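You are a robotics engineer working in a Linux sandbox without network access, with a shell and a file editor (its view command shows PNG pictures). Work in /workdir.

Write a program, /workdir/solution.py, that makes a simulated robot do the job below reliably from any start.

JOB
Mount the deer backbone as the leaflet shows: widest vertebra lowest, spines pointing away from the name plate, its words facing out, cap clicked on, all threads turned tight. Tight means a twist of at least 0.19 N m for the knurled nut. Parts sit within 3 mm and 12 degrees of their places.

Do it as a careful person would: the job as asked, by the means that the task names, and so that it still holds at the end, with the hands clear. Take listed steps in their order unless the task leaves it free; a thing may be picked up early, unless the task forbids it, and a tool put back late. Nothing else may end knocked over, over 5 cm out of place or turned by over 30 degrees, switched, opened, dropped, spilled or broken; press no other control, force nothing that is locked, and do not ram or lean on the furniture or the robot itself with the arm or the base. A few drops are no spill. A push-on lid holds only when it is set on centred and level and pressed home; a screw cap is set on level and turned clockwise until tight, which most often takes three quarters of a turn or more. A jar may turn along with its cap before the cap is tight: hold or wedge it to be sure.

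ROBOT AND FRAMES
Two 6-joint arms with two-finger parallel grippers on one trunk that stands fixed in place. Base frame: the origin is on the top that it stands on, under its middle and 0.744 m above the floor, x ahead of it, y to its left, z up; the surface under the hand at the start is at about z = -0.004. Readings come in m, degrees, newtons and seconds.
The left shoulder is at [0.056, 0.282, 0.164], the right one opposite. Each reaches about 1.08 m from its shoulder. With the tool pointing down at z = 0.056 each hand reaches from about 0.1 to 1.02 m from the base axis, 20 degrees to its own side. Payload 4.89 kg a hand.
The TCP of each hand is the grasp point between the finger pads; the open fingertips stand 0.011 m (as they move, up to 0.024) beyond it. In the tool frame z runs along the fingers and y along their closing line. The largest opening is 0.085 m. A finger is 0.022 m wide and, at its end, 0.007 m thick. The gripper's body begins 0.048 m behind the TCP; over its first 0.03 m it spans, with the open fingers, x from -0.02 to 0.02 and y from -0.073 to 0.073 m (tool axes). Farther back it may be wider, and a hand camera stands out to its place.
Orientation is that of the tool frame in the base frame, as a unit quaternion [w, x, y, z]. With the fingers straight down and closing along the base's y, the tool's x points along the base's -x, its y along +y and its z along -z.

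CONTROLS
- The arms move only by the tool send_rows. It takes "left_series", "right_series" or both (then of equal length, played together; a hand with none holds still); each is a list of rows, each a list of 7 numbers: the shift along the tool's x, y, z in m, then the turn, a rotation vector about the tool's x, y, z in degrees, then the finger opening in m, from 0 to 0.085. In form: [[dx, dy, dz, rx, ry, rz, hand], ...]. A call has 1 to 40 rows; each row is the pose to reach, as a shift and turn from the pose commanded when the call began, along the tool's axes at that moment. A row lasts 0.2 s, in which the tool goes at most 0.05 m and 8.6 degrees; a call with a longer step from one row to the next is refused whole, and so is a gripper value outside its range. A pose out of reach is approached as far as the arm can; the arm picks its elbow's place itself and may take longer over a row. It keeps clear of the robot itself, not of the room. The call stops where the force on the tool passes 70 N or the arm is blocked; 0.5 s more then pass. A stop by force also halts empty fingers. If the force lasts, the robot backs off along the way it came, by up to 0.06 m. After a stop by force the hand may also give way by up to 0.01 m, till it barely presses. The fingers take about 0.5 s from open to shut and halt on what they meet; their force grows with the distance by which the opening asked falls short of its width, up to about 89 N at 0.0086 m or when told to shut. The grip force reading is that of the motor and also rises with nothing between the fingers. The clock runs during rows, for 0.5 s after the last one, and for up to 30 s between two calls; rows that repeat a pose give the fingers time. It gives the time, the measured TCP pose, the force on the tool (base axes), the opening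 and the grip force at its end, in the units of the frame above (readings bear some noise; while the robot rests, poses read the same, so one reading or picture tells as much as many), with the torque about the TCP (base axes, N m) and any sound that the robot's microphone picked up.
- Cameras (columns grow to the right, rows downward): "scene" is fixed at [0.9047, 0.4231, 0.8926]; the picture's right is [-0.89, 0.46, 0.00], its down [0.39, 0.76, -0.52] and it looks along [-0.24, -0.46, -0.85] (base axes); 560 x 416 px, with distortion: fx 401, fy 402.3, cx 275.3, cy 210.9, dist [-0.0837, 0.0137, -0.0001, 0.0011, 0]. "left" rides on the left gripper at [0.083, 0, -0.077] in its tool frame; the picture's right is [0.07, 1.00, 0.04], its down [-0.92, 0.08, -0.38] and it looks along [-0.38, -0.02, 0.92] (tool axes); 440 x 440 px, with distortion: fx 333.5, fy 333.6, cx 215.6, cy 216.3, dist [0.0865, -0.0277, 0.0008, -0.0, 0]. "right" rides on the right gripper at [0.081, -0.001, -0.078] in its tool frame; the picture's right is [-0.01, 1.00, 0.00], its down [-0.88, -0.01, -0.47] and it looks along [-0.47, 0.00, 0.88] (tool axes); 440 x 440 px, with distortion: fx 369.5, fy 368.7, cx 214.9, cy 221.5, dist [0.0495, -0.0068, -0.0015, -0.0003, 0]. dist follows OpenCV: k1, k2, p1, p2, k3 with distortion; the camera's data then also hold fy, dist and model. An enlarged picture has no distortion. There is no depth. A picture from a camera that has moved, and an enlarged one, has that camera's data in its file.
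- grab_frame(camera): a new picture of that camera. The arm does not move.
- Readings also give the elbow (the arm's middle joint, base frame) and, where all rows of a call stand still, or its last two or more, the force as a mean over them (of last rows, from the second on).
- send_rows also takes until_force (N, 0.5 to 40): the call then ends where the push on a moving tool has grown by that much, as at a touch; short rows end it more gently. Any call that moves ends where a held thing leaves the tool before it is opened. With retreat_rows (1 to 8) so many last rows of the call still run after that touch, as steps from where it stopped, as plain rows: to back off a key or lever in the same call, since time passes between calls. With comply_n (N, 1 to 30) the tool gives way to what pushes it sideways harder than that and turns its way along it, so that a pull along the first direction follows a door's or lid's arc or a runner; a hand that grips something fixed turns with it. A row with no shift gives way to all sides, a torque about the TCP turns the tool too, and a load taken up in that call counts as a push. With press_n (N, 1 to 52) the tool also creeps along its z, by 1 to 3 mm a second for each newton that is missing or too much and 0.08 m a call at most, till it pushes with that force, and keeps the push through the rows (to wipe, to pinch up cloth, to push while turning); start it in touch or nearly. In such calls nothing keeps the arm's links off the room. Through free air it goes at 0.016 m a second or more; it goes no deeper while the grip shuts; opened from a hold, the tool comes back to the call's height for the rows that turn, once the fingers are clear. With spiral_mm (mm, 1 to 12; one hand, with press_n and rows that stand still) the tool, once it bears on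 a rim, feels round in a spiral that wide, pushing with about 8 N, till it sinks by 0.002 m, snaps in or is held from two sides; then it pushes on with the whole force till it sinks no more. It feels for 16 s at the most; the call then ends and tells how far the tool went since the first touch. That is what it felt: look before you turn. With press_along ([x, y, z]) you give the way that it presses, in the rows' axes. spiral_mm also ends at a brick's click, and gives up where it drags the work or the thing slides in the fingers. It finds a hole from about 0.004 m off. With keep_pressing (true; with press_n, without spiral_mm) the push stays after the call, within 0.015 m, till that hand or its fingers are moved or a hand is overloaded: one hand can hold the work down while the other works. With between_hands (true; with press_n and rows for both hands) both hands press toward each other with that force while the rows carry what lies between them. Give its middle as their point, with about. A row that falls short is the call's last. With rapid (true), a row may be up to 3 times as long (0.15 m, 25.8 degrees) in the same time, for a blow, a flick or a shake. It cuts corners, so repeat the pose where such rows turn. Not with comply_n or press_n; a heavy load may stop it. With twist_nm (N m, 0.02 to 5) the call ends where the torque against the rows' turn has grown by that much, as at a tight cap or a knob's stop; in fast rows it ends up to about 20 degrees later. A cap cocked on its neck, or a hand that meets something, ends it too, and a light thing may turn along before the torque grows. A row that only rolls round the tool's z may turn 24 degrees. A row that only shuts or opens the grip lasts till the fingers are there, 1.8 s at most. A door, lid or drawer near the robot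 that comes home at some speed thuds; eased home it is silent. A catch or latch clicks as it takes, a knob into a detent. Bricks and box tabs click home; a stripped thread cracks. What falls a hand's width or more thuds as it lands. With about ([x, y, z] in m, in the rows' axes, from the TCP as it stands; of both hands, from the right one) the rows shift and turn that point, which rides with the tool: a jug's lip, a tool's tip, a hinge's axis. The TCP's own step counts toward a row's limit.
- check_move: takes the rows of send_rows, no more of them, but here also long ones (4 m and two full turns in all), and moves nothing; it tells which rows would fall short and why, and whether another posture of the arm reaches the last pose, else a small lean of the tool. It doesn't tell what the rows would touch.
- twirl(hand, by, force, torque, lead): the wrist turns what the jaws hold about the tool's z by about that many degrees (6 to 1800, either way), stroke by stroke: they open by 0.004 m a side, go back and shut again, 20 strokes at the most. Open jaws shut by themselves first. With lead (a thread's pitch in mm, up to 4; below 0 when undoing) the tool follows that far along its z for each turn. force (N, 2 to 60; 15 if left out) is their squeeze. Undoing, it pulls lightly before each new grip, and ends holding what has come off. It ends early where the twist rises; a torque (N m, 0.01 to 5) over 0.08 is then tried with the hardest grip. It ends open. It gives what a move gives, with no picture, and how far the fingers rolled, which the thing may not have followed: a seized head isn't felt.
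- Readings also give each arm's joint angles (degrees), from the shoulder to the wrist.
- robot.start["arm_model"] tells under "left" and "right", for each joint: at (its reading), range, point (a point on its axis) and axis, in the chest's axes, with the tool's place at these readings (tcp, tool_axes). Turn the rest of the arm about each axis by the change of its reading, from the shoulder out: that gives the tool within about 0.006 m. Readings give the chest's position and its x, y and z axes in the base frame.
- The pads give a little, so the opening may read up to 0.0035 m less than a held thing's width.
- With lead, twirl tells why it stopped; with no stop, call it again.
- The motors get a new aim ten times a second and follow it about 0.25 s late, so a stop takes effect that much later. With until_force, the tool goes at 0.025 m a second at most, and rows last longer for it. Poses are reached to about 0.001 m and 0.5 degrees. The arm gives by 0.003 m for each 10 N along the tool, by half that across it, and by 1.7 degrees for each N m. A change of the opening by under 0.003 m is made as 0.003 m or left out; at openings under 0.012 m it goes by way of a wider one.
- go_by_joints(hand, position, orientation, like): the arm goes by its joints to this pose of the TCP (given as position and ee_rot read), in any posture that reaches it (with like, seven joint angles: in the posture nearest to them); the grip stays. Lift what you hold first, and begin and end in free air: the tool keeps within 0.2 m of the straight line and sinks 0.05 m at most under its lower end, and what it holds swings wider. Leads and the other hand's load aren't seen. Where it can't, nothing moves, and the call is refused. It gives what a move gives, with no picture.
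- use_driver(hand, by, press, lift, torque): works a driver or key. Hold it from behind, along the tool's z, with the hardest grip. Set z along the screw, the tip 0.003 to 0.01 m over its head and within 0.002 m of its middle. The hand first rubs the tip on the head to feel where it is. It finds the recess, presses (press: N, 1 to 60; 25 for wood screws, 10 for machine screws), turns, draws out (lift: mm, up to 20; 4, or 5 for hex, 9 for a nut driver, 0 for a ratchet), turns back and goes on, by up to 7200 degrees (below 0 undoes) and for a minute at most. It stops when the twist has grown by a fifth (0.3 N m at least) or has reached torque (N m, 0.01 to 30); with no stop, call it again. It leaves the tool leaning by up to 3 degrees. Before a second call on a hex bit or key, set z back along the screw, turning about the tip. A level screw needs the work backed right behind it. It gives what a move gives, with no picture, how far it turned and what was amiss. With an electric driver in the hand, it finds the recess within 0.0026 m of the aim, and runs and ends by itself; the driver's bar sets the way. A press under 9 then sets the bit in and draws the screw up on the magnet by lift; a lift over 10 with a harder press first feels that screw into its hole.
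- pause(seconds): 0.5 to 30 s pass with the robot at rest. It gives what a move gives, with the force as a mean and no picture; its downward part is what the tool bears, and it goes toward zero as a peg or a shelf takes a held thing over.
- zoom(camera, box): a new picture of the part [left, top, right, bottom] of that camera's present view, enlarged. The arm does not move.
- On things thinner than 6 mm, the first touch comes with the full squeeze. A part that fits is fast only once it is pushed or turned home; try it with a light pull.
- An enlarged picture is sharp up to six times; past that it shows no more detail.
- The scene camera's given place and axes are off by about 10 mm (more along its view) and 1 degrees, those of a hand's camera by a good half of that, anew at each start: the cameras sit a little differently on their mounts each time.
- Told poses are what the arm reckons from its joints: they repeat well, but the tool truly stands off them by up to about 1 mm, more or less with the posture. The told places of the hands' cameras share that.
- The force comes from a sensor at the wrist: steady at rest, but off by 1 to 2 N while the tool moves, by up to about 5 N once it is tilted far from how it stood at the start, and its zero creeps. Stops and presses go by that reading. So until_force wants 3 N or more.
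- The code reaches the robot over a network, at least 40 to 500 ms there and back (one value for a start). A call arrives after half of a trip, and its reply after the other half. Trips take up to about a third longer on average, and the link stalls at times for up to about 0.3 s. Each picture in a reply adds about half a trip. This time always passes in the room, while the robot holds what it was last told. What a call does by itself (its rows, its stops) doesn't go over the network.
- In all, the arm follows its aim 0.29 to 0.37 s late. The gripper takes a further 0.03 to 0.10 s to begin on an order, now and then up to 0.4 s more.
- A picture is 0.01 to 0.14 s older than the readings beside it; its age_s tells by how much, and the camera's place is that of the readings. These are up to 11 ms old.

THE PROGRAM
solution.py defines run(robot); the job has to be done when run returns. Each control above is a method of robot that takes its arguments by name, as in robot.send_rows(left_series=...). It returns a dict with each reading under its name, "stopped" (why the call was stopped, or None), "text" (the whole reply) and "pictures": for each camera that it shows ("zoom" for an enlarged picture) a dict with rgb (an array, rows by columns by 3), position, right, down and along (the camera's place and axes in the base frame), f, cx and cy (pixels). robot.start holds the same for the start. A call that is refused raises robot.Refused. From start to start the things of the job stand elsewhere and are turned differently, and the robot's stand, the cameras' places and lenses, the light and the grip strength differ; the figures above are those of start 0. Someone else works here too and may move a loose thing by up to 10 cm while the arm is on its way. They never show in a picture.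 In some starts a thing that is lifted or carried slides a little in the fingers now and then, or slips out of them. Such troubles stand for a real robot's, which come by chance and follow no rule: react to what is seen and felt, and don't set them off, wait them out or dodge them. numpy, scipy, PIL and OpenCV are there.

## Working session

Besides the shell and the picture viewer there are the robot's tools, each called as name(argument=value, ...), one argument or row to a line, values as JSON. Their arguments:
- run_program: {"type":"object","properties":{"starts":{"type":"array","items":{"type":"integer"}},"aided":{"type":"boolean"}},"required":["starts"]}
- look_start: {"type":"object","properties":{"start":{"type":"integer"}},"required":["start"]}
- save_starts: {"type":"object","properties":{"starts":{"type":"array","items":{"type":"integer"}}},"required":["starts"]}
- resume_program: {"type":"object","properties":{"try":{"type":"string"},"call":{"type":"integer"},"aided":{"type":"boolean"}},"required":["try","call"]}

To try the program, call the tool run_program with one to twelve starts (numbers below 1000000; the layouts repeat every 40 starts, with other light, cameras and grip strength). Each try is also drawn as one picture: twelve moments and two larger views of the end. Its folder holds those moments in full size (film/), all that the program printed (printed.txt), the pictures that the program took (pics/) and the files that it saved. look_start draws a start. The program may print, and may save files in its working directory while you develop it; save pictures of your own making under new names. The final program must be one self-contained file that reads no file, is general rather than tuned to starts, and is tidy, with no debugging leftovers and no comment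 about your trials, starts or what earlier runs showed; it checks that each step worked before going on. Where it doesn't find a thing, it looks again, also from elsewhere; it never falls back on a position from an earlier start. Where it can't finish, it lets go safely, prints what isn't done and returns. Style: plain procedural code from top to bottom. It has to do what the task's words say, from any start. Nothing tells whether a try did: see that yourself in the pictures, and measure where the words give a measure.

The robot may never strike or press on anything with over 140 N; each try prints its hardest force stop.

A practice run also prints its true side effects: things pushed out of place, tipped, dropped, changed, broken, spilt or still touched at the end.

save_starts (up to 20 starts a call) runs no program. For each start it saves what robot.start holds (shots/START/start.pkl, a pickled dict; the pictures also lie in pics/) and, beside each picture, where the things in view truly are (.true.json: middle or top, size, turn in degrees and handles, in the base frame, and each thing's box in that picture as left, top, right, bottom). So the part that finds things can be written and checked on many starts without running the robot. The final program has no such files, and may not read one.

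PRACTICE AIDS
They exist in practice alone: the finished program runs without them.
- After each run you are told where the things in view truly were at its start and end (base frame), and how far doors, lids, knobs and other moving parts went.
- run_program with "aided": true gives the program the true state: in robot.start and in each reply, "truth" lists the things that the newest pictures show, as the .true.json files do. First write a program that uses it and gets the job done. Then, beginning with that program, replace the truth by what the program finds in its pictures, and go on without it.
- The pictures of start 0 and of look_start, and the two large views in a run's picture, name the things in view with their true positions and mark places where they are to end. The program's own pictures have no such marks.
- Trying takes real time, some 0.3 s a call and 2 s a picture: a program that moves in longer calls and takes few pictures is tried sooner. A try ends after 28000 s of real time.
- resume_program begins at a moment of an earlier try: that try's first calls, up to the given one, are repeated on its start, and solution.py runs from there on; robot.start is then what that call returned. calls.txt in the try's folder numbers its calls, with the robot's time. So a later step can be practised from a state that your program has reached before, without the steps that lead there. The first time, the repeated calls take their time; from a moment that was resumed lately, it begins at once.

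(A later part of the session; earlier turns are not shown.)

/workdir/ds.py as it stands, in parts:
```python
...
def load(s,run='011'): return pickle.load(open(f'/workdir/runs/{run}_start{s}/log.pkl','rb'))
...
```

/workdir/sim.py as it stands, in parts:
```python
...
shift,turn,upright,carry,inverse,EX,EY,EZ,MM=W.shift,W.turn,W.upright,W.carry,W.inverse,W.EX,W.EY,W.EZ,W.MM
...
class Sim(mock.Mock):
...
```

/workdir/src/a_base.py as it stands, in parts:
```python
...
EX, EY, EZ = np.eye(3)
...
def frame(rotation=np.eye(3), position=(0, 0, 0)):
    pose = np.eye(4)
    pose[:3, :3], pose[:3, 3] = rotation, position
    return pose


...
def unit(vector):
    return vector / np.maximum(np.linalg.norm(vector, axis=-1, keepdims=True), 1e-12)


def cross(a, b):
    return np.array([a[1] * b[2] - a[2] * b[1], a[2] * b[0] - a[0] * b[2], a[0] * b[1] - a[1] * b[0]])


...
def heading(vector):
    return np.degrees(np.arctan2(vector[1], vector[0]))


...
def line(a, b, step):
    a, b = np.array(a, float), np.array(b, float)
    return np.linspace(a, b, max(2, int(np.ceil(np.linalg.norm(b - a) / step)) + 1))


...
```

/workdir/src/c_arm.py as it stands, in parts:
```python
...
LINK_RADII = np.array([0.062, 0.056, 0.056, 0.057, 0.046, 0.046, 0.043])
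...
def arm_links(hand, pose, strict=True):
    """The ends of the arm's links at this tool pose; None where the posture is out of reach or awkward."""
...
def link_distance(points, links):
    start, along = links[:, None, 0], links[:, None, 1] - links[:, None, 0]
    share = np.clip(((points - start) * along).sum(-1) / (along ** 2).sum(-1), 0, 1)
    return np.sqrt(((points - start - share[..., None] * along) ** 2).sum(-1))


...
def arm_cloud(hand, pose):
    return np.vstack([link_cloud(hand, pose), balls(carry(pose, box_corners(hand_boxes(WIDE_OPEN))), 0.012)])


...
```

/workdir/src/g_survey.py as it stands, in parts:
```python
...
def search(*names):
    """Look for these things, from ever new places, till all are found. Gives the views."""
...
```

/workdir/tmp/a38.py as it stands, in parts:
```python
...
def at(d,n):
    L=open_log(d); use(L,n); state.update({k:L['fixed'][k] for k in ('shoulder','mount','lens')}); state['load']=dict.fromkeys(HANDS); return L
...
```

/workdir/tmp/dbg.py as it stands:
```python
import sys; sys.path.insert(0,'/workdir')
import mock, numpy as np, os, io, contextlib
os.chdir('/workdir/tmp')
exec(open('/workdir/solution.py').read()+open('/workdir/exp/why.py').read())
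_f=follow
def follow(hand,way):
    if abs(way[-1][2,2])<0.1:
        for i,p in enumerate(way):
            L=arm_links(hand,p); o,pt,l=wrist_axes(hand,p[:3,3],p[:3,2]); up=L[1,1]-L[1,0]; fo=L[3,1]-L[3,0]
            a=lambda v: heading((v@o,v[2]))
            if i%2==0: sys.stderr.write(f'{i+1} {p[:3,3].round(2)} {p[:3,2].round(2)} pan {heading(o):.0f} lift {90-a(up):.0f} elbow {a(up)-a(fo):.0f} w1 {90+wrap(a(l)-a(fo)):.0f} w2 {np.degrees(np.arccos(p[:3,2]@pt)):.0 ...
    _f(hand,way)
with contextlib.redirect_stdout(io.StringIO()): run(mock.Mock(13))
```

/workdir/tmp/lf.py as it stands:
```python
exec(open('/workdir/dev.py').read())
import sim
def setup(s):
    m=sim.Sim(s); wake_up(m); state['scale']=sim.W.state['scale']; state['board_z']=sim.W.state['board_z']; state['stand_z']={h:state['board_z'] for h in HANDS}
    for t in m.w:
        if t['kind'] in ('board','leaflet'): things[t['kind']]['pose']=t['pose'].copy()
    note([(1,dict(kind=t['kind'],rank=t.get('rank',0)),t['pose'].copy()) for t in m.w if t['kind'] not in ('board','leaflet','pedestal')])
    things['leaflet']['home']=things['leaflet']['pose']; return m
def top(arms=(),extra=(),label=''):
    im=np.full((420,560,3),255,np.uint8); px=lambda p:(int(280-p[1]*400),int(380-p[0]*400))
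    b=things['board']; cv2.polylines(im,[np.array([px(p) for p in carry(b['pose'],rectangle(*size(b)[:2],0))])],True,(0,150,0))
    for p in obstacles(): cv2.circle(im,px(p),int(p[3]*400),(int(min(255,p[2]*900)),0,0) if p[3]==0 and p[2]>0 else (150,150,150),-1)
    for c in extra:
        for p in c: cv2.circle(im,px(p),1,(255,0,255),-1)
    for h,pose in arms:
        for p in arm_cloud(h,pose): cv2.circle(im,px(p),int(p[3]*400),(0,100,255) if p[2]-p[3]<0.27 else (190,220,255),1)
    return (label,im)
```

```bash
cd /workdir && cat sim.py; grep -h "out of reach" runs/0[23456789]*/log.txt runs/04*/log.txt | sed 's/.*{.\(left\|right\) hand/\1/' | cut -c1-200 | sort | uniq -c | head -30
```

```text
"""Offline stand-in: renders the nominal shapes, with crude grasping. Catches logic errors only."""
import sys,glob,time,pickle,os,types
import numpy as np, cv2
import mock
from scipy.spatial import ConvexHull
def load_src(extra=()):
    m=types.ModuleType('sol')
    for f in sorted(glob.glob('/workdir/src/*.py'))+list(extra): exec(compile(open(f).read(),f,'exec'),m.__dict__)
    return m
W=load_src()
shift,turn,upright,carry,inverse,EX,EY,EZ,MM=W.shift,W.turn,W.upright,W.carry,W.inverse,W.EX,W.EY,W.EZ,W.MM
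KIND={'slate':'stand','loin ':'bone','cork ':'disc','name ':'plate','knurl':'nut','acorn':'cap'}
COL=dict(stand=(70,72,85),bone=(215,205,175),disc=(160,110,70),nut=(170,140,50),cap=(35,35,38),plate=(150,110,40),holder=(120,80,50),pedestal=(90,70,50),leaflet=(250,250,245),board=(60,95,80))
HULLS={}
def hulls(t):
    key=(t['kind'],t['rank'] if t['kind']=='bone' else None)
    if key not in HULLS:
        s,m=W.KINDS[t['kind']][0](*([t['rank']] if t['kind']=='bone' else []))
        HULLS[key]=([ConvexHull(x*MM) for x in s],m)
    return HULLS[key]
class Sim(mock.Mock):
    def __init__(self,s,seed=0,events=()):
        super().__init__(s); self.rng=rng=np.random.default_rng(s+100*seed); T=self.truth; self.events=list(events)
        st=[t for t in T if 'slate' in t['name']][0]; W.state.update(scale=st['size'][2]/0.2513,board_z=st['foot_top_z'][0]); z=W.state['board_z']
        self.w=w=[]
        for t in T:
            k=KIND.get(t['name'][:5])
            if not k: continue
            th=dict(kind=k,name=k,rank=int(round((126.3-1000*t['size'][0]/W.state['scale'])/14.6)),on=False); c=np.array(t['centre'])
            if k=='stand': th['pose']=upright([c[0],c[1],z],t['yaw'])
            elif k=='cap': th['pose']=upright(c,t['yaw'])@turn(EX,-90)@shift(*-W.middle(th))
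            else: th['pose']=upright(c,t['yaw'])@shift(*-W.middle(th))
            w.append(th)
            if k=='disc': w.append(dict(kind='pedestal',pose=th['pose'].copy()))
            if k=='plate': w.append(dict(kind='holder',pose=upright([c[0],c[1],z],t['yaw'])))
        b=[t for t in T if 'board' in t['name']]; l=[t for t in T if 'leaflet' in t['name']]
        if l: L=upright([*l[0]['centre'][:2],z-0.009],l[0]['yaw'])@shift(y=-0.0965)
        if b: B=upright([*b[0]['centre'][:2],z],b[0]['yaw'])
        if not b and not l:
            P=np.array([t['pose'][:2,3] for t in w],np.float32); (x,y),(a,c),yaw=cv2.minAreaRect(P); yaw=(yaw if a>c else yaw+90)%180; B=upright([x,y,z],yaw)
        if not l: L=B@shift(-0.02,0.205,-0.009)
        elif not b: B=L@shift(0.03,-0.2,0.009)
        if s==0: L=upright([0.224,-0.165,z-0.009],105)@shift(y=-0.0965)
        if os.path.exists(f'/workdir/tmp/bl{s}.pkl'):
            B,L=pickle.load(open(f'/workdir/tmp/bl{s}.pkl','rb')); B[2,3]=z; L[2,3]=z-0.009
        w+=[dict(kind='board',pose=B),dict(kind='leaflet',pose=L)]
        self.by={t['kind']:t for t in w}; self.home=L.copy()
        self.err={h:shift(*rng.normal(0,0.004,3))@turn(rng.normal(0,0.45,3),1) for h in self.T}
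        self.held={h:None for h in self.T}; self.stack=30.5*MM*W.state['scale']; self.turned=0; self.clicked=False; self.heard=None; self.F={h:0 for h in self.T}; self.Q={h:0 for h in self.T}
        self.log=[]
    def reply(self,stopped=None):
        r=super().reply(); r['stopped']=stopped
        for h in self.T: r[h+'_wrist_force']=[0,0,self.F[h]]; r[h+'_ft_torque']=[0,0,self.Q[h]]
        if self.heard: r['heard']=self.heard; self.heard=None
        return r
    def send_rows(self,left_series=None,right_series=None,**kw):
        h='left' if left_series else 'right'; rows=left_series or right_series; g0=self.gap[h]; T0=self.T[h].copy(); stopped=None; k=W.state['scale']
        super().send_rows(left_series,right_series); g=self.gap[h]; T=self.T[h]; stand=self.by['stand']['pose']
        if 'until_force' in kw: self.t+=max(0,np.linalg.norm(T[:3,3]-T0[:3,3])/0.025-0.2*len(rows))
        self.log.append((h,[T0@shift(*r[:3])@turn(r[3:6],1) for r in rows],g,self.held[h] and self.held[h][0]))
        if self.held[h] is None and g<g0-0.002:
            for t in self.w:
                if t['kind'] in ('stand','board','holder','pedestal'): continue
                p=carry(inverse(T)@t['pose'],np.vstack([W.shape_of(t)['cloud'],*([W.line([x,y,0],[x,y,0.0314],0.0005) for x in (-.0292,.0292) for y in (-.0015,.0015)] if t['kind']=='plate' else []),*W.shape_of(t)['solids']])*W.scale_of(t)); m=(abs(p[:,0])<(0.02 if t['kind']=='leaflet' else 0.011))&(p[:,2]<W.fingertip(g))&(p[:,2]>-0.015)&(abs(p[:,1])<g0/2)
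                if m.any() and np.ptp(p[m,1])+0.001>g:
                    t['pose']=T@shift(y=-(p[m,1].max()+p[m,1].min())/2)@inverse(T)@t['pose'] if not t.get('on') else t['pose']
                    self.held[h]=(t,inverse(T)@t['pose'],np.ptp(p[m,1])); break
        self.F[h]=0; self.Q[h]=0
        if self.held[h]:
            t,rel,wd=self.held[h]
            if t.get('on') and t['kind']=='nut':
                if g<wd:
                    d=rows[-1][5]; room=2900-self.turned
                    if 'twist_nm' in kw and d>room+12: self.T[h]=T0@turn(EZ,room+12); d=room+12; stopped='twist'
                    self.turned+=d; self.Q[h]=0.008*max(0,self.turned-2900); t['pose']=stand@shift(z=self.stack+0.006*max(0,1-self.turned/2900))
                    self.F[h]=max(0,(t['pose'][2,3]-(T@rel)[2,3])*8000) if self.turned>=2900 else 0
            elif not t.get('on'): t['pose']=T@rel
            if g<wd+0.001:
                self.gap[h]=max(g,wd-0.002)
                if not t.get('on') and t['kind']!='leaflet':
                    low=W.cloud_of(t,t['pose'])[:,2].min()-W.state['board_z']; loc=inverse(stand)@t['pose']
                    if t['kind']=='plate' and np.hypot(loc[0,3],loc[1,3]-W.SLOT_Y*k)<0.002: low=loc[2,3]-W.SLOT_FLOOR*k
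                    if t['kind']=='cap' and np.hypot(*loc[:2,3])<0.002: low=loc[2,3]-(W.ROD_TOP-0.007)*k
                    if 'until_force' in kw and low<0: self.T[h]=shift(z=-low)@T; t['pose']=self.T[h]@rel; stopped='touch'
                    for e in list(self.events):
                        if e[0]=='slip' and e[1]==t['kind'] and t['pose'][2,3]>0.1:
                            self.events.remove(e); self.release(t); self.held[h]=None; self.gap[h]=g; stopped='the thing left the tool'
            else: self.held[h]=None; self.release(t)
        else:
            cap=self.by['cap']
            if cap['on'] and np.linalg.norm(T[:2,3]-cap['pose'][:2,3])<0.01:
                pen=cap['pose'][2,3]+W.size(cap)[2]-(T[2,3]-(W.fingertip(0) if g<0.003 else -0.048))
                if 'until_force' in kw and pen>0.001: self.T[h]=shift(z=pen-0.001)@T; pen=0.001; stopped='touch'
                self.F[h]=max(0,pen*5000)
                if self.F[h]>30 and not self.clicked: self.clicked=True; self.heard='snap'
            for e in list(self.events):
                t=self.by[e[1]]
                if e[0]=='move' and np.linalg.norm(T[:3,3]-t['pose'][:3,3])<0.1:
                    self.events.remove(e); t['pose']=shift(*e[2])@t['pose']
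        return self.reply(stopped)
    def release(self,t):
        if t.get('on'): return
        stand=self.by['stand']['pose']; loc=inverse(stand)@t['pose']; k=W.state['scale']
        if t['kind']=='leaflet': t['pose']=upright([*t['pose'][:2,3],self.home[2,3]],W.heading(t['pose'][:3,0])); print('  SIM leaflet at',np.round(W.apart(t['pose'],self.home),3))
        elif t['kind']=='plate' and np.hypot(loc[0,3],loc[1,3]-W.SLOT_Y*k)<0.004 or np.hypot(*loc[:2,3])<0.004:
            os.environ.get('OR') or print('  SIM mounted',t['kind'],t['rank'] if t['kind']=='bone' else '',(loc[:3,3]*1000).round(1),W.turn_vector(loc).round(1),'t',round(self.t)); t['on']=True
            if t['kind'] in ('bone','disc'): t['pose']=stand@shift(z=self.stack); self.stack+=W.size(t)[2]
            if t['kind']=='nut': t['pose']=stand@shift(z=self.stack+0.006)
        else:
            R=t['pose'][:3,:3]; c=W.centre(t); z=R[:,2]*np.sign(R[2,2]); side=W.unit(EZ-R[2,2]*R[:,2])
            up={'plate':z if z[2]>0.997 else R[:,1]*np.sign(R[2,1]),'cap':side}.get(t['kind'],side if z[2]<0.2 else z)
            t['pose']=shift(*c)@turn(W.unit(np.cross(up,EZ)),W.lean(up))@shift(*-c)@t['pose']
            low=W.cloud_of(t,t['pose'])[:,2].min()-W.state['board_z']; t['pose']=shift(z=-low)@t['pose']; print('  SIM released',t['kind'],'from',round(low,4),'up',t['pose'][2,:3].round(1))
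    def zoom(self,camera,box=None):
        self.pics+=1; self.t+=0.4; p=dict(self.start['pictures'][camera]); n=p['rgb'].shape[0]
        if box is None: box=[0,0,n,n]; key=camera
        else: key='zoom'
        if min(box)<0 or max(box)>n: raise self.Refused(f'box {box}')
        m=n/(box[2]-box[0]); C=self.T[camera]@self.mount[camera]
        p.update(right=C[:3,0],down=C[:3,1],along=C[:3,2],position=C[:3,3],f=p['f']*m,cx=(p['cx']+.5-box[0])*m-.5,cy=(p['cy']+.5-box[1])*m-.5)
        im=self.render(C@self.err[camera],2*p['f'],2*p['cx']+.5,2*p['cy']+.5,2*n)
        im=cv2.GaussianBlur(cv2.resize(im,(n,n),interpolation=cv2.INTER_AREA),(0,0),0.8)
        p['rgb']=np.clip(im+self.rng.normal(0,2,im.shape),0,255).astype(np.uint8)
        return dict(pictures={key:p},stopped=None)
    def render(self,C,f,cx,cy,n):
        im=np.empty((n,n,3),np.float32); im[:]=(150,110,50); Z=np.full((n,n),9,np.float32); B=inverse(C); light=B[:3,:3]@W.unit(np.array([0.4,0.3,1]))
        u=((np.arange(n)-cx)/f).astype(np.float32); v=((np.arange(n)-cy)/f).astype(np.float32)
        def paint(polys,planes,cols):
            clipped=[]
            for P in polys:
                if P[:,2].min()<0.02:
                    Q=[]
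                    for a,b in zip(P,np.roll(P,-1,0)):
                        if a[2]>=0.02: Q.append(a)
                        if (a[2]>=0.02)!=(b[2]>=0.02): Q.append(a+(b-a)*(0.02-a[2])/(b[2]-a[2]))
                    P=np.array(Q).reshape(-1,3)
                clipped.append(P[:,:2]/P[:,2:]*f+[cx,cy])
            if not clipped: return
            A=np.vstack(clipped)
            if not len(A): return
            x0,y0=np.clip(A.min(0),0,n).astype(int); x1,y1=np.clip(A.max(0)+2,0,n).astype(int)
            if x1<=x0 or y1<=y0: return
            I=np.zeros((y1-y0,x1-x0),np.int32)
            for i,P in enumerate(clipped):
                if len(P): cv2.fillConvexPoly(I,np.round((P-[x0,y0])*16).astype(np.int32),i+1,cv2.LINE_8,4)
            r,c=np.nonzero(I); e=planes[I[r,c]-1]; i=I[r,c]-1; r+=y0; c+=x0
            z=-e[:,3]/np.minimum(e[:,0]*u[c]+e[:,1]*v[r]+e[:,2],-1e-6); ok=z<Z[r,c]
            Z[r[ok],c[ok]]=z[ok]; im[r[ok],c[ok]]=cols[i[ok]]
        for t in self.w:
            M=B@t['pose']; k=W.scale_of(t); H,marks=hulls(t); c=carry(M,W.middle(t)); R=np.linalg.norm(W.size(t))/2
            if c[2]>R and (np.abs(c[:2]/c[2]*f+[cx,cy]-n/2)>n/2+1.5*f*R/(c[2]-R)).any(): continue
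            for j,h in enumerate(H):
                N=h.equations[:,:3]@M[:3,:3].T; d=h.equations[:,3]*k-N@M[:3,3]; fr=d>1e-5; P=carry(M,h.points*k)
                col=np.array((170,130,50) if t['kind']=='stand' and j else COL[t['kind']])
                paint(P[h.simplices[fr]],np.c_[N,d][fr],col*(0.5+0.5*np.clip(N[fr]@light,0,1))[:,None])
            for j,(loop,nor,dep) in enumerate(marks+([(np.array([[u,-1.5,z0],[u+1.2,-1.5,z0],[u+1.2,-1.5,z1],[u,-1.5,z1]]),-EY,0.01) for a,z0,z1 in ((11.4,21,26),(18,12.2,16.6)) for u in np.arange(-a,a,2.4)] if t['kind']=='plate' else [])):
                N=M[:3,:3]@nor; P=carry(M,loop*MM*k); d=-N@(P[0]+N*(dep*k+0.1+0.1*(dep>0))*MM)
                col=np.array(COL[t['kind']])*(0.25 if dep else 1.4 if t['kind'] in ('plate','cap') else 0.65)
                if d>0: paint([P],np.array([[*N,d]]),col[None])
        return im
def mixed(n,events=()):
    rng=np.random.default_rng(n); K=list(range(17))+list(range(18,36 if n>=1000 else 20)); a,b,c=rng.choice(K,3)
    B,C=Sim(b),Sim(c); m=Sim(a,events=events); F=m.by['board']['pose']; z=W.state['board_z']
    w=[m.by['board'],m.by['leaflet']]; W.things['board']=w[0]
    def moved(src,kinds):
        out=[]
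        for t in src.w:
            if t['kind'] in kinds: out.append(dict(t,pose=F@inverse(src.by['board']['pose'])@t['pose']))
        return out
    def cl(t): c=W.cloud_of(t,t['pose']); return c[c[:,2]<z+0.04]
    feet=np.vstack([W.balls(np.array([0.06,y,0])+W.rectangle(0.13,0.13,0),0.035) for y in(-.42,.42)])
    def free(t,g): return W.cloud_distance(cl(t),np.vstack([cl(o) for o in w[1:]]+[feet]))>g
    w+=moved(B,('disc','pedestal','plate','holder'))
    st=m.by['stand']
    while True:
        st['pose']=F@upright([rng.uniform(-.03,.21),rng.uniform(-.04,.115),0],rng.uniform(0,360))
        if free(st,0.012): break
    w.append(st)
    for t in moved(B,('cap',))+moved(C,('nut','bone')):
        p0=t['pose'].copy(); c0=W.centre(t)
        for k in range(999):
            t['pose']=shift(*rng.normal(0,0.002*k,2))@shift(*c0)@turn(EZ,rng.uniform(0,360))@shift(*-c0)@p0
            P=W.cloud_of(t,t['pose'])[:,:3]; t['pose']=shift(z=W.ground(W.centre(t))-P[:,2].min())@t['pose']
            if free(t,0.015) and not 0<W.beyond('board', W.centre(t))<0.015 and W.beyond('board', W.centre(t))<(0.04 if t['kind']!='bone' else 0): break
        w.append(t)
    m.w=w; m.by={t['kind']:t for t in w}; print('  MIX',a,b,c,'stand',(st['pose'][:2,3]*1000).round(),round(W.heading((inverse(F)@st['pose'])[:3,0]))); return m
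def oracle(S,m):
    m.render=lambda C,f,cx,cy,n: np.zeros((8,8,3),np.float32)
    S.develop=lambda v: dict(v,tones=np.zeros((440,440,3),np.float32),glare=np.zeros((440,440),bool),open=np.ones(v['rgb'].shape[:2],bool))
    parts=[t for t in m.w if t['kind'] not in ('board','leaflet','pedestal')]
    def fit(thing,guess,views,doubt,reach=0,others=(),calibrate=(),scale_doubt=0):
        if calibrate: S.state['scale']=W.state['scale']
        F=views[0]['tool'] if S.DBG['stack'][-1]=='measure_hold' else np.eye(4)
        t=min((t for t in m.w if t['kind']==thing['kind']),key=lambda t:np.linalg.norm(t['pose'][:3,3]-(F@guess)[:3,3]))
        p=inverse(F)@t['pose']
        if thing['kind'] in ('nut','bone') and p[:3,2]@guess[:3,2]<0: return guess,np.full(len(views),0.45)
        if thing['kind'] in S.ROUND: p=W.frame(guess[:3,:3],p[:3,3])
        return (p,np.full(len(views),0.8)) if W.apart(p,guess)[0]<0.02 else (guess,np.full(len(views),0.1))
    S.fit=fit; S.matches=lambda th,g,*a:[(0.5,g[0])]
    S.find_board=S.refit_board=lambda *a: m.by['board']['pose'].copy(); S.find_leaflet=lambda *a: m.by['leaflet']['pose'].copy()
    S.unexplained=lambda v,but:[t['pose'][:3,3] for t in S.placed(*but)]
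    S.spots=lambda v,known:np.array([p for p in (S.project(v,W.centre(t)*[1,1,0]) for t in parts if all(np.linalg.norm(t['pose'][:3,3]-k)>0.001 for k in known)) if (p>20).all() and (p<420).all()]).reshape(-1,2)
    S.recognise=lambda kinds,v,px,reach=0.03:[(0.8,dict(kind=t['kind'],rank=t.get('rank',0)),t['pose'].copy()) for t in parts if t['kind'] in kinds and not t.get('on') and np.linalg.norm((S.on_level(v,px,S.state['board_z'])-W.centre(t))[:2])<reach+0.01]
if __name__=='__main__':
    os.chdir('/workdir/tmp')
    ev=eval(os.environ.get('EV','()'))
    for s in map(int,sys.argv[1:]):
        S=load_src(os.environ.get('EXP','').split()+['/workdir/exp/dbg.py']); m=(Sim if s<100 else mixed)(s,events=ev); t=time.time(); del m.start['truth']
        if os.environ.get('OR'): oracle(S,m)
        os.makedirs(f'/workdir/tmp/s{s}',exist_ok=True); os.chdir(f'/workdir/tmp/s{s}'); os.system('rm -f noway*')
        try: S.run(m)
        finally: print('START',s,'sim time',round(m.t),'calls',m.n,'pics',m.pics,'cpu',round(time.time()-t,1),'on',sum(bool(t.get('on')) for t in m.w),'leaflet',np.round(W.apart(m.by['leaflet']['pose'],m.home),3))
      1 left out of reach, approached as far as the arm can': "row 1 (row 1: the arm would meet the robot's body; short by 0.02 m and 0.0 degrees)"}
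      1 left out of reach, approached as far as the arm can': "row 3 (row 3: the arm would meet the robot's body; short by 0.022 m and 0.0 degrees)"}
      4 left out of reach, approached as far as the arm can': 'row 1 (row 1: the arm would meet the other arm; short by 0.038 m and 0.0 degrees)'}
      2 right out of reach, approached as far as the arm can': 'row 10 (row 10: the arm would meet the other arm; short by 0.007 m and 1.0 degrees)'}
      1 right out of reach, approached as far as the arm can': 'row 21 (row 21: the arm would meet the other arm; short by 0.018 m and 8.0 degrees)'}
      2 right out of reach, approached as far as the arm can': 'row 3 (row 3: the arm would meet the other arm; short by 0.012 m and 3.0 degrees)'}
```

```bash
cd /workdir && cat > tmp/bls.py <<'E'
import sys,os
exec(open('/workdir/lv.py').read().split("if __name__")[0])
import re
seen={}
for d in sorted(glob.glob('/workdir/runs/0[234]*_start*/log.pkl')):
    s=int(re.search(r'start(\d+)',d).group(1))%40
    seen[s]=d
for s,d in sorted(seen.items()):
    try: L=pickle.load(open(d,'rb'))
    except Exception as e: print(s,e); continue
    T=L['things']; B=T['board']['pose']; H=T['leaflet'].get('home')
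    if H is None: print(s,'none'); continue
    if not os.path.exists(f'/workdir/tmp/bl{s}.pkl'): pickle.dump((B,H),open(f'/workdir/tmp/bl{s}.pkl','wb'))
    del L
import sim
for s in list(range(17))+list(range(18,39)):
    m=sim.Sim(s); B=m.by['board']['pose']; H=m.by['leaflet']['pose']@shift(y=0.0965); R=inverse(B)@H; S=inverse(B)@m.by['stand']['pose']
    print(s,'B',(B[:2,3]*1000).round(),round(heading(B[:3,0])),'L',(R[:2,3]*1000).round(),round(heading(R[:3,0])),'S',(S[:2,3]*1000).round(),round(heading(S[:3,0])),os.path.exists(f'/workdir/tmp/bl{s}.pkl'),[t['name'][:7] for t in m.truth if 'board' in t['name'] or 'leaflet' in t['name']])
E
OMP_NUM_THREADS=1 python tmp/bls.py; cat mock.py; grep -rn "in reach\|fall short" runs/*/printed.txt runs/*/log.txt | cut -c1-400 | head -8
```

```text
0 B [531. -72.] 103 L [-20. 320.] 2 S [22. 33.] 91 True ['backbon']
1 B [415. -22.] 124 L [-39. 315.] 0 S [-2. 99.] -51 True ['backbon']
2 B [496. -73.] 83 L [ 31. 317.] -6 S [118.   6.] -118 True ['backbon']
3 B [496. -17.] 89 L [-50. 311.] 4 S [ -3. -33.] -125 True ['backbon']
4 B [480. -56.] 93 L [ 18. 314.] 2 S [-13.  11.] 10 True ['backbon']
5 B [ 482. -113.] 79 L [ 83. 302.] -4 S [ 89. -34.] -170 True ['backbon']
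6 B [402. -62.] 129 L [ 17. 300.] 5 S [-18.  20.] 158 True ['backbon']
7 B [ 492. -199.] 87 L [ 94. 307.] -6 S [ 24. 107.] -8 True ['backbon']
8 B [467. -59.] 123 L [-53. 323.] -7 S [212.  86.] -63 True ['backbon']
9 B [530.  36.] 96 L [-39. 308.] -7 S [62. 85.] 142 True []
10 B [ 527. -119.] 98 L [ 67. 319.] 4 S [ -3. -39.] -85 True ['backbon']
11 B [546. -75.] 88 L [  9. 343.] 5 S [28. -1.] 6 True ['backbon']
12 B [417. -52.] 139 L [-24. 298.] -5 S [23. 29.] 6 True ['backbon']
13 B [509. -92.] 93 L [ 96. 321.] 0 S [183.  71.] -146 True ['backbon']
14 B [407. -18.] 130 L [  7. 334.] 0 S [ 88. 115.] 155 True ['backbon']
15 B [526. -99.] 88 L [ 35. 331.] 10 S [47. 95.] -8 True ['backbon']
16 B [426. -24.] 127 L [-23. 311.] 5 S [164. 102.] -38 True ['backbon']
18 B [ 536. -199.] 84 L [ 45. 328.] -1 S [35. 81.] 1 True ['backbon']
19 B [498. -73.] 96 L [-18. 279.] -1 S [-12. -12.] -14 True ['backbon']
20 B [ 489. -218.] 82 L [ 69. 312.] 3 S [23. 52.] -178 True ['backbon']
21 B [506. -95.] 86 L [  7. 344.] 5 S [137.  93.] 177 True ['backbon']
22 B [ 523. -120.] 96 L [-109.  297.] 2 S [-82. 118.] -168 True ['backbon']
23 B [549.  12.] 95 L [ 54. 332.] -4 S [-147. -122.] -172 True ['backbon']
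24 B [486.  46.] 104 L [ 19. 274.] -3 S [169.  52.] 176 True ['backbon']
25 B [417. -31.] 123 L [-45. 301.] 2 S [ 2. -6.] 11 True ['backbon']
26 B [489.  -7.] 102 L [-17. 307.] 1 S [ 68. 101.] 32 True ['backbon']
27 B [429. -65.] 137 L [ 65. 316.] -5 S [188.  36.] 8 True ['backbon', 'backbon']
28 B [537. -96.] 97 L [ 13. 318.] -8 S [16. 78.] 91 True ['backbon']
29 B [520. -98.] 93 L [ 32. 329.] -1 S [64. 84.] 98 True ['backbon']
30 B [474. -67.] 103 L [-20. 302.] 0 S [-21.  30.] -96 False ['backbon']
31 B [518. -68.] 99 L [-20. 302.] 0 S [ 76. 126.] -85 False []
32 B [433. -18.] 122 L [-50. 286.] 5 S [26. 36.] -178 True ['backbon']
33 B [421. -44.] 139 L [-79. 288.] 4 S [ -8. -10.] -85 True ['backbon']
34 B [551. -72.] 96 L [ 52. 315.] 3 S [247.  75.] -90 True ['backbon']
35 B [495. -31.] 76 L [-30. 296.] 0 S [-29.  71.] 70 False ['backbon']
36 B [437. -46.] 131 L [-59. 306.] -6 S [205.  62.] 89 True ['backbon']
37 B [ 481. -234.] 82 L [ 59. 277.] -1 S [20. 62.] -86 True ['backbon']
38 B [448. -85.] 126 L [ 50. 292.] 5 S [46. 78.] -172 True ['backbon']
import pickle, json, sys, runpy, time
import numpy as np
from scipy.spatial.transform import Rotation as Rot
def load_truth(s):
    T=json.load(open(f'/workdir/shots/{s}/pics/000_scene.true.json'))['things']
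    return T
class Mock:
    class Refused(Exception): pass
    def __init__(self, s):
        self.start = pickle.load(open(f'/workdir/shots/{s}/start.pkl','rb')); self.truth = load_truth(s); self.start['truth'] = self.truth
        self.T = {}; self.gap = {}; self.mount = {}; self.t = 0; self.n = 0; self.pics = 0; self.mock = True
        for h in ('left','right'):
            q = self.start[h+'_ee_rot']; T = np.eye(4); T[:3,:3] = Rot.from_quat(q[1:]+q[:1]).as_matrix(); T[:3,3] = self.start[h+'_position']
            self.T[h] = T; self.gap[h] = 0.085
            p = self.start['pictures'][h]; C = np.eye(4); C[:3,:] = np.c_[p['right'],p['down'],p['along'],p['position']]
            self.mount[h] = np.linalg.inv(T) @ C; self.start[h+'_joint angles'][5]=90
    def reply(self):
        r = dict(t=self.t, stopped=None, text='')
        for h in self.T:
            q = Rot.from_matrix(self.T[h][:3,:3]).as_quat().round(3)
            r.update({h+'_position': list(self.T[h][:3,3].round(4)), h+'_ee_rot': [q[3],*q[:3]], h+'_wrist_force':[0,0,0], h+'_ft_torque':[0,0,0], h+'_finger_gap': self.gap[h], h+'_grip_force':60})
            sd=1 if h=='left' else -1; d=self.T[h][:2,3]-[0.06,0.42*sd]; r[h+'_joint angles']=[-sd*np.degrees(np.arctan2(d[1],d[0])+sd*np.arcsin(min(1,0.134/np.hypot(*d)))),0,0,90,90,90,0]
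        return r
    def send_rows(self, left_series=None, right_series=None, **kw):
        self.n += 1
        for h, rows in (('left',left_series),('right',right_series)):
            if rows is None: continue
            if not 1 <= len(rows) <= 40: raise self.Refused('rows')
            prev = np.eye(4)
            for r in rows:
                D = np.eye(4); D[:3,3] = r[:3]; D[:3,:3] = Rot.from_rotvec(r[3:6], degrees=True).as_matrix()
                d = np.linalg.inv(prev) @ D; rv = Rot.from_matrix(d[:3,:3]).as_rotvec(degrees=True)
                lim = 24 if np.linalg.norm(rv[:2]) < 0.01 and np.linalg.norm(d[:2,3]) < 1e-4 else 8.6
                if np.linalg.norm(d[:3,3]) > 0.05 or np.linalg.norm(rv) > lim or not 0 <= r[6] <= 0.085: raise self.Refused(f'step {d[:3,3]} {rv} {r[6]}')
                prev = D
            self.T[h] = self.T[h] @ prev; self.gap[h] = r[6]; n = len(rows)
        self.t += 0.2*n + 0.75
        return self.reply()
    def zoom(self, camera, box=None):
        self.pics += 1
        p = dict(self.start['pictures'][camera])
        if box is not None and (box[0] < 0 or box[1] < 0 or box[2] > p['rgb'].shape[1] or box[3] > p['rgb'].shape[0]): raise self.Refused(f'box {box}')
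        if camera != 'scene':
            C = self.T[camera] @ self.mount[camera]; p.update(right=C[:3,0],down=C[:3,1],along=C[:3,2],position=C[:3,3])
        return dict(pictures={'zoom' if box else camera: p}, truth=self.truth, stopped=None)
    def grab_frame(self, camera): return self.zoom(camera)
    def pause(self, seconds): self.t += seconds; return self.reply()
    def check_move(self, **kw): return dict(text='', stopped=None)
if __name__ == '__main__':
    import os; os.chdir('/workdir/tmp')
    for s in map(int, sys.argv[1:]):
        m = Mock(s); t = time.time()
        runpy.run_path('/workdir/solution.py')['run'](m)
        print('start', s, 'sim time', round(m.t), 'calls', m.n, 'pics', m.pics, 'cpu', round(time.time()-t,1))
runs/012_start13/printed.txt:1:{'stopped': None, 'text': 'every row is in reach', 'every row is in reach': '', 'truth': [{'name': 'slate specimen stand', 'centre': [0.426, 0.087, 0.129], 'size': [0.146, 0.107, 0.25], 'yaw': -53.0, 'tilt': 0, 'foot_top_z': [0.004, 0.254]}, {'name': 'loin vertebra', 'centre': [0.497, -0.435, 0.018], 'size': [0.126, 0.054, 0.029], 'yaw': 127.0, 'tilt': 0, 'foot_top_z
runs/012_start13/printed.txt:2:{'stopped': None, 'text': 'left hand would fall short: row 9, 10, 11, 12, 13 (row 9: joint 3 at its end (1 is at the shoulder); short by 0.011 m and 0.0 degrees; no clear posture reaches the last pose from here)', 'left hand would fall short': 'row 9, 10, 11, 12, 13 (row 9: joint 3 at its end (1 is at the shoulder); short by 0.011 m and 0.0 degrees; no clear posture 
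runs/015_start12/log.txt:20:   32.4 c18  0.1 left hand would fall short: row 17, 18, 19, 20, 21, 22, 23, 24, 25, 26, 27, 28, 29, 30, 31 (row 17: the arm would meet the robot's body; short by 0.011 m and 0.0 degrees; no clear posture reaches the last pose from here; it does with the tool turned by [-21.0, -21.0, 0.0] degrees about the base axes)
runs/015_start12/log.txt:21:   32.4 c18  0.15 left hand would fall short: row 18, 19, 20, 21, 22, 23, 24, 25, 26, 27, 28, 29, 30, 31 (row 18: the arm would meet the robot's body; short by 0.01 m and 0.0 degrees; no clear posture reaches the last pose from here; it does with the tool turned by [-21.0, -21.0, 0.0] degrees about the base axes)
runs/015_start12/log.txt:22:   32.4 c18  0.2 left hand would fall short: row 19, 20, 21, 22, 23, 24, 25, 26, 27, 28, 29, 30, 31 (row 19: the arm would meet the robot's body; short by 0.009 m and 0.0 degrees; no clear posture reaches the last pose from here; it does with the tool turned by [-21.0, -21.0, 0.0] degrees about the base axes)
runs/015_start12/log.txt:23:   32.4 c18  0.25 left hand would fall short: row 20, 21, 22, 23, 24, 25, 26, 27, 28, 29, 30, 31 (row 20: the arm would meet the robot's body; short by 0.007 m and 0.0 degrees; no clear posture reaches the last pose from here; it does with the tool turned by [-21.0, -21.0, 0.0] degrees about the base axes)
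runs/015_start12/log.txt:24:   32.4 c18  0.3 left hand would fall short: row 21, 22, 23, 24, 25, 26, 27, 28, 29, 30, 31 (row 21: the arm would meet the robot's body; short by 0.006 m and 0.0 degrees; no clear posture reaches the last pose from here; it does with the tool turned by [-21.0, -21.0, 0.0] degrees about the base axes)
runs/015_start12/log.txt:25:   32.4 c18  0.4 left hand would fall short: row 23, 24, 25, 26, 27, 28, 29, 30, 31 (row 23: the arm would meet the robot's body; short by 0.004 m and 0.0 degrees; no clear posture reaches the last pose from here)
```

```bash
cd /workdir && cat > tmp/sc.py <<'E'
import sys,os,re
exec(open('/workdir/lv.py').read().split("if __name__")[0])
for f in sorted(glob.glob('/workdir/runs/0[234]*/log.txt')):
    lines=open(f).read().split('\n'); last={}
    for l in lines:
        m=re.search(r'\. ([lr]) \d+ ',l)
        if m:
            last[m.group(1)]=l
            if 'would meet' in l: print(f,'\n  ',l[:130].strip(),l[-110:],'\n  ',last.get('l' if m.group(1)=='r' else 'r','')[:110].strip())
E
python tmp/sc.py; head -c 1500 runs/040_start36/calls.txt; tail -4 runs/040_start36/calls.txt | cut -c1-600
```

```text
/workdir/runs/022_start6/log.txt 
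   166.7 c99      . l 3  <138.9 102.2 77.7 y-0.8 l116.4> g72.1/71.9 G 0.1 F [-2.9, 1.2, 0.7] Q -0.2   {'left hand out of reach, app s far as the arm can': "row 3 (row 3: the arm would meet the robot's body; short by 0.022 m and 0.0 degrees)"} 
   54.1 c33      . r 11  <177.2 -112.2 664.3 y-135.1 l179.8> g85.0/85.3 G 0.0 F [0.7, 0.1, 0.3] Q 0.01
/workdir/runs/022_start6/log.txt 
   168.6 c101   . l 3  <138.9 102.2 77.6 y-0.7 l116.2> g72.1/71.9 G 0.0 F [-2.9, 1.2, 0.5] Q -0.19   {'left hand out of reach, appr as far as the arm can': "row 1 (row 1: the arm would meet the robot's body; short by 0.02 m and 0.0 degrees)"} 
   54.1 c33      . r 11  <177.2 -112.2 664.3 y-135.1 l179.8> g85.0/85.3 G 0.0 F [0.7, 0.1, 0.3] Q 0.01
/workdir/runs/024_start26/log.txt 
   198.4 c72        . r 23  <380.1 -358.4 663.5 y-176.6 l179.8> g85.0/85.1 G 0.0 F [-0.7, -1.0, -0.1] Q 0.0   {'right hand out of r as far as the arm can': 'row 21 (row 21: the arm would meet the other arm; short by 0.018 m and 8.0 degrees)'} 
   192.5 c71      . l 3  <188.1 -222.0 284.3 y-100.0 l131.6> g40.0/39.9 G 0.1 F [-0.4, 0.7, -0.6] Q 0.01
/workdir/runs/040_start36/log.txt 
   1339.8 c665     . r 17  <229.7 -144.2 663.0 y-123.9 l179.9> g40.0/40.0 G 0.0 F [-0.8, 0.2, -0.4] Q -0.02    {'right hand out of r d as far as the arm can': 'row 3 (row 3: the arm would meet the other arm; short by 0.012 m and 3.0 degrees)'} 
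   1337.2 c664   . l 3  <127.7 -197.9 293.4 y-68.1 l144.4> g40.0/40.0 G 0.0 F [-0.4, -1.6, -0.2] Q 0.13
/workdir/runs/040_start36/log.txt 
   1342.1 c666   . l 26  <127.6 -198.4 294.9 y-68.1 l144.4> g85.0/85.3 G 0.1 F [-0.5, -1.7, -0.1] Q 0.14    {'left hand out of reach d as far as the arm can': 'row 1 (row 1: the arm would meet the other arm; short by 0.038 m and 0.0 degrees)'} 
   1339.8 c665     . r 17  <229.7 -144.2 663.0 y-123.9 l179.9> g40.0/40.0 G 0.0 F [-0.8, 0.2, -0.4] Q -0.02    {
/workdir/runs/040_start36/log.txt 
   1343.7 c667   . l 26  <127.6 -198.3 294.9 y-68.1 l144.4> g85.0/85.3 G 0.0 F [-0.1, -1.4, -0.1] Q 0.11    {'left hand out of reach d as far as the arm can': 'row 1 (row 1: the arm would meet the other arm; short by 0.038 m and 0.0 degrees)'} 
   1339.8 c665     . r 17  <229.7 -144.2 663.0 y-123.9 l179.9> g40.0/40.0 G 0.0 F [-0.8, 0.2, -0.4] Q -0.02    {
/workdir/runs/040_start74/log.txt 
   576.5 c288       . r 11  <387.6 -420.9 388.9 y115.0 l179.7> g67.0/67.6 G 0.2 F [0.2, 0.6, -0.1] Q 0.0    {'right hand out of rea as far as the arm can': 'row 10 (row 10: the arm would meet the other arm; short by 0.007 m and 1.0 degrees)'} 
   571.7 c287     . l 3  <200.4 -100.7 295.7 y98.4 l150.1> g40.0/39.9 G 0.1 F [-0.1, -1.8, -2.0] Q 0.13
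1 3.6 s send_rows
2 3.9 s zoom
3 8.0 s send_rows
4 8.3 s zoom
5 11.5 s send_rows
6 14.6 s send_rows
7 14.8 s zoom
8 16.7 s zoom
9 22.2 s send_rows
10 24.0 s send_rows
11 24.3 s zoom
12 24.6 s zoom
13 25.0 s zoom
14 29.0 s send_rows
15 29.2 s zoom
16 29.6 s zoom
17 30.0 s zoom
18 34.0 s send_rows
19 34.2 s zoom
20 34.6 s zoom
21 35.0 s zoom
22 39.0 s send_rows
23 39.2 s zoom
24 39.6 s zoom
25 40.0 s zoom
26 43.2 s send_rows
27 43.5 s zoom
28 48.3 s send_rows
29 48.5 s zoom
30 53.1 s send_rows
31 53.4 s zoom
32 57.2 s send_rows
33 57.5 s zoom
34 57.9 s zoom
35 61.4 s zoom
36 64.3 s zoom
37 67.0 s zoom
38 69.6 s zoom
39 72.7 s zoom
40 75.9 s zoom
41 79.0 s zoom
42 82.3 s zoom
43 85.6 s zoom
44 88.4 s zoom
45 91.7 s zoom
46 94.9 s zoom
47 98.0 s zoom
48 100.9 s zoom
49 106.5 s send_rows
50 106.8 s zoom
51 107.2 s zoom
52 110.5 s zoom
53 114.2 s zoom
54 117.5 s zoom
55 121.4 s zoom
56 124.9 s zoom
57 127.7 s zoom
58 130.6 s zoom
59 136.3 s send_rows
60 136.6 s zoom
61 137.0 s zoom
62 140.7 s zoom
63 144.6 s zoom
64 148.4 s zoom
65 151.4 s zoom
66 155.4 s zoom
67 158.5 s zoom
68 161.6 s zoom
69 166.8 s zoom
70 176.6 s send_rows
71 178.7 s send_rows
72 179.0 s zoom
73 179.4 s zoom
74 189.1 s send_rows
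75 189.4 s zoom
76 197.4 s send_rows
77 199.5 s send_rows
78 199.8 s zoom
79 201.9 s send_rows
80 204.5 s send_rows
81 206.2 s send_rows
82 206.4 s zoom
83 208.1 s send_rows
84 210.0 s send_rows
85 214.2 s send_rows
86 214.5 s zoom
87 215.1 s zoom
88 215.4 s zoom
89 217.3 s send_rows
9664 1337.2 s send_rows
665 1339.8 s send_rows
666 1342.1 s send_rows
667 1343.7 s send_rows
```

```bash
cd /workdir && grep -B3 "would meet the other" runs/024_start26/log.txt runs/040_start74/log.txt | cut -c1-150; cat > tmp/sc2.py <<'E'
exec(open('/workdir/tmp/a38.py').read().split("if __name__=='__main__':\n    L=at")[0])
at('040_36',200)
def mk(p,q,yaw):
    p,q=np.array(p)/1e3,np.array(q)/1e3; z=unit(q-p); d=np.array([np.cos(np.radians(yaw)),np.sin(np.radians(yaw)),0]); x=unit(d-EZ*(d@z)/z[2]); return frame(np.c_[x,np.cross(z,x),z],p)
def dn(p,yaw): return mk(p,[p[0],p[1],p[2]-50],yaw)
l=mk([127.7,-197.9,293.4],[156.5,-200.5,252.5],-68.1)
for r in (dn([174.4,-114.1,662.8],-108.8),dn([229.7,-144.2,663],-123.9)):
    A,B=arm_cloud('left',l),arm_cloud('right',r); D=cdist(A[:,:3],B[:,:3])-A[:,3:]-B[:,3]; i,j=np.unravel_index(D.argmin(),D.shape); print(D.min(),A[i],B[j])
    print(np.round([[ (link_distance(line(a,b,0.005),arm_links('right',r,False)[k:k+1]).min()-LINK_RADII[k]-LINK_RADII[n]) for k in range(7)] for n,(a,b) in enumerate(arm_links('left',l,False))],3)*1000)
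E
python tmp/sc2.py
```

```text
runs/024_start26/log.txt-  190.9 c70      . l 1  <213.7 -249.1 253.1 y-99.9 l131.5> g40.0/39.9 G 0.4 F [-1.0, 1.2, -0.4] Q 0.0   
runs/024_start26/log.txt-  192.5 c71      . l 3  <188.1 -222.0 284.3 y-100.0 l131.6> g40.0/39.9 G 0.1 F [-0.4, 0.7, -0.6] Q 0.01   
runs/024_start26/log.txt-  192.5 c71      measure_leaflet
runs/024_start26/log.txt:  198.4 c72        . r 23  <380.1 -358.4 663.5 y-176.6 l179.8> g85.0/85.1 G 0.0 F [-0.7, -1.0, -0.1] Q 0.0   {'right hand out
--
runs/040_start74/log.txt-  570.3 c286     . l 1  <225.7 -97.4 252.5 y98.5 l150.0> g40.0/39.9 G 0.0 F [-0.7, -1.6, -1.5] Q 0.13    
runs/040_start74/log.txt-  571.7 c287     . l 3  <200.4 -100.7 295.7 y98.4 l150.1> g40.0/39.9 G 0.1 F [-0.1, -1.8, -2.0] Q 0.13    
runs/040_start74/log.txt-  571.7 c287     measure_leaflet
runs/040_start74/log.txt:  576.5 c288       . r 11  <387.6 -420.9 388.9 y115.0 l179.7> g67.0/67.6 G 0.2 F [0.2, 0.6, -0.1] Q 0.0    {'right hand out o
0.04828710339670821 [ 0.03 -0.25  0.33  0.01] [-0.05 -0.33  0.32  0.06]
[[604. 611. 743. 836. 849. 812. 724.]
 [583. 523. 524. 584. 502. 474. 418.]
 [619. 523. 523. 567. 491. 443. 383.]
 [309. 201. 228. 268. 339. 327. 218.]
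 [284. 153. 181. 271. 350. 342. 230.]
 [247.  59.  91. 176. 338. 334. 268.]
 [177.  62.  85. 177. 328. 324. 264.]]
0.02218897583165195 [ 0.03 -0.25  0.33  0.01] [-0.03 -0.31  0.32  0.06]
[[588. 596. 725. 832. 862. 839. 753.]
 [567. 503. 503. 601. 527. 520. 469.]
 [605. 503. 503. 589. 507. 479. 424.]
 [292. 175. 203. 271. 344. 343. 240.]
 [273. 132. 160. 270. 355. 354. 251.]
 [240.  36.  70. 172. 351. 346. 296.]
 [163.  39.  63. 173. 344. 338. 294.]]
```

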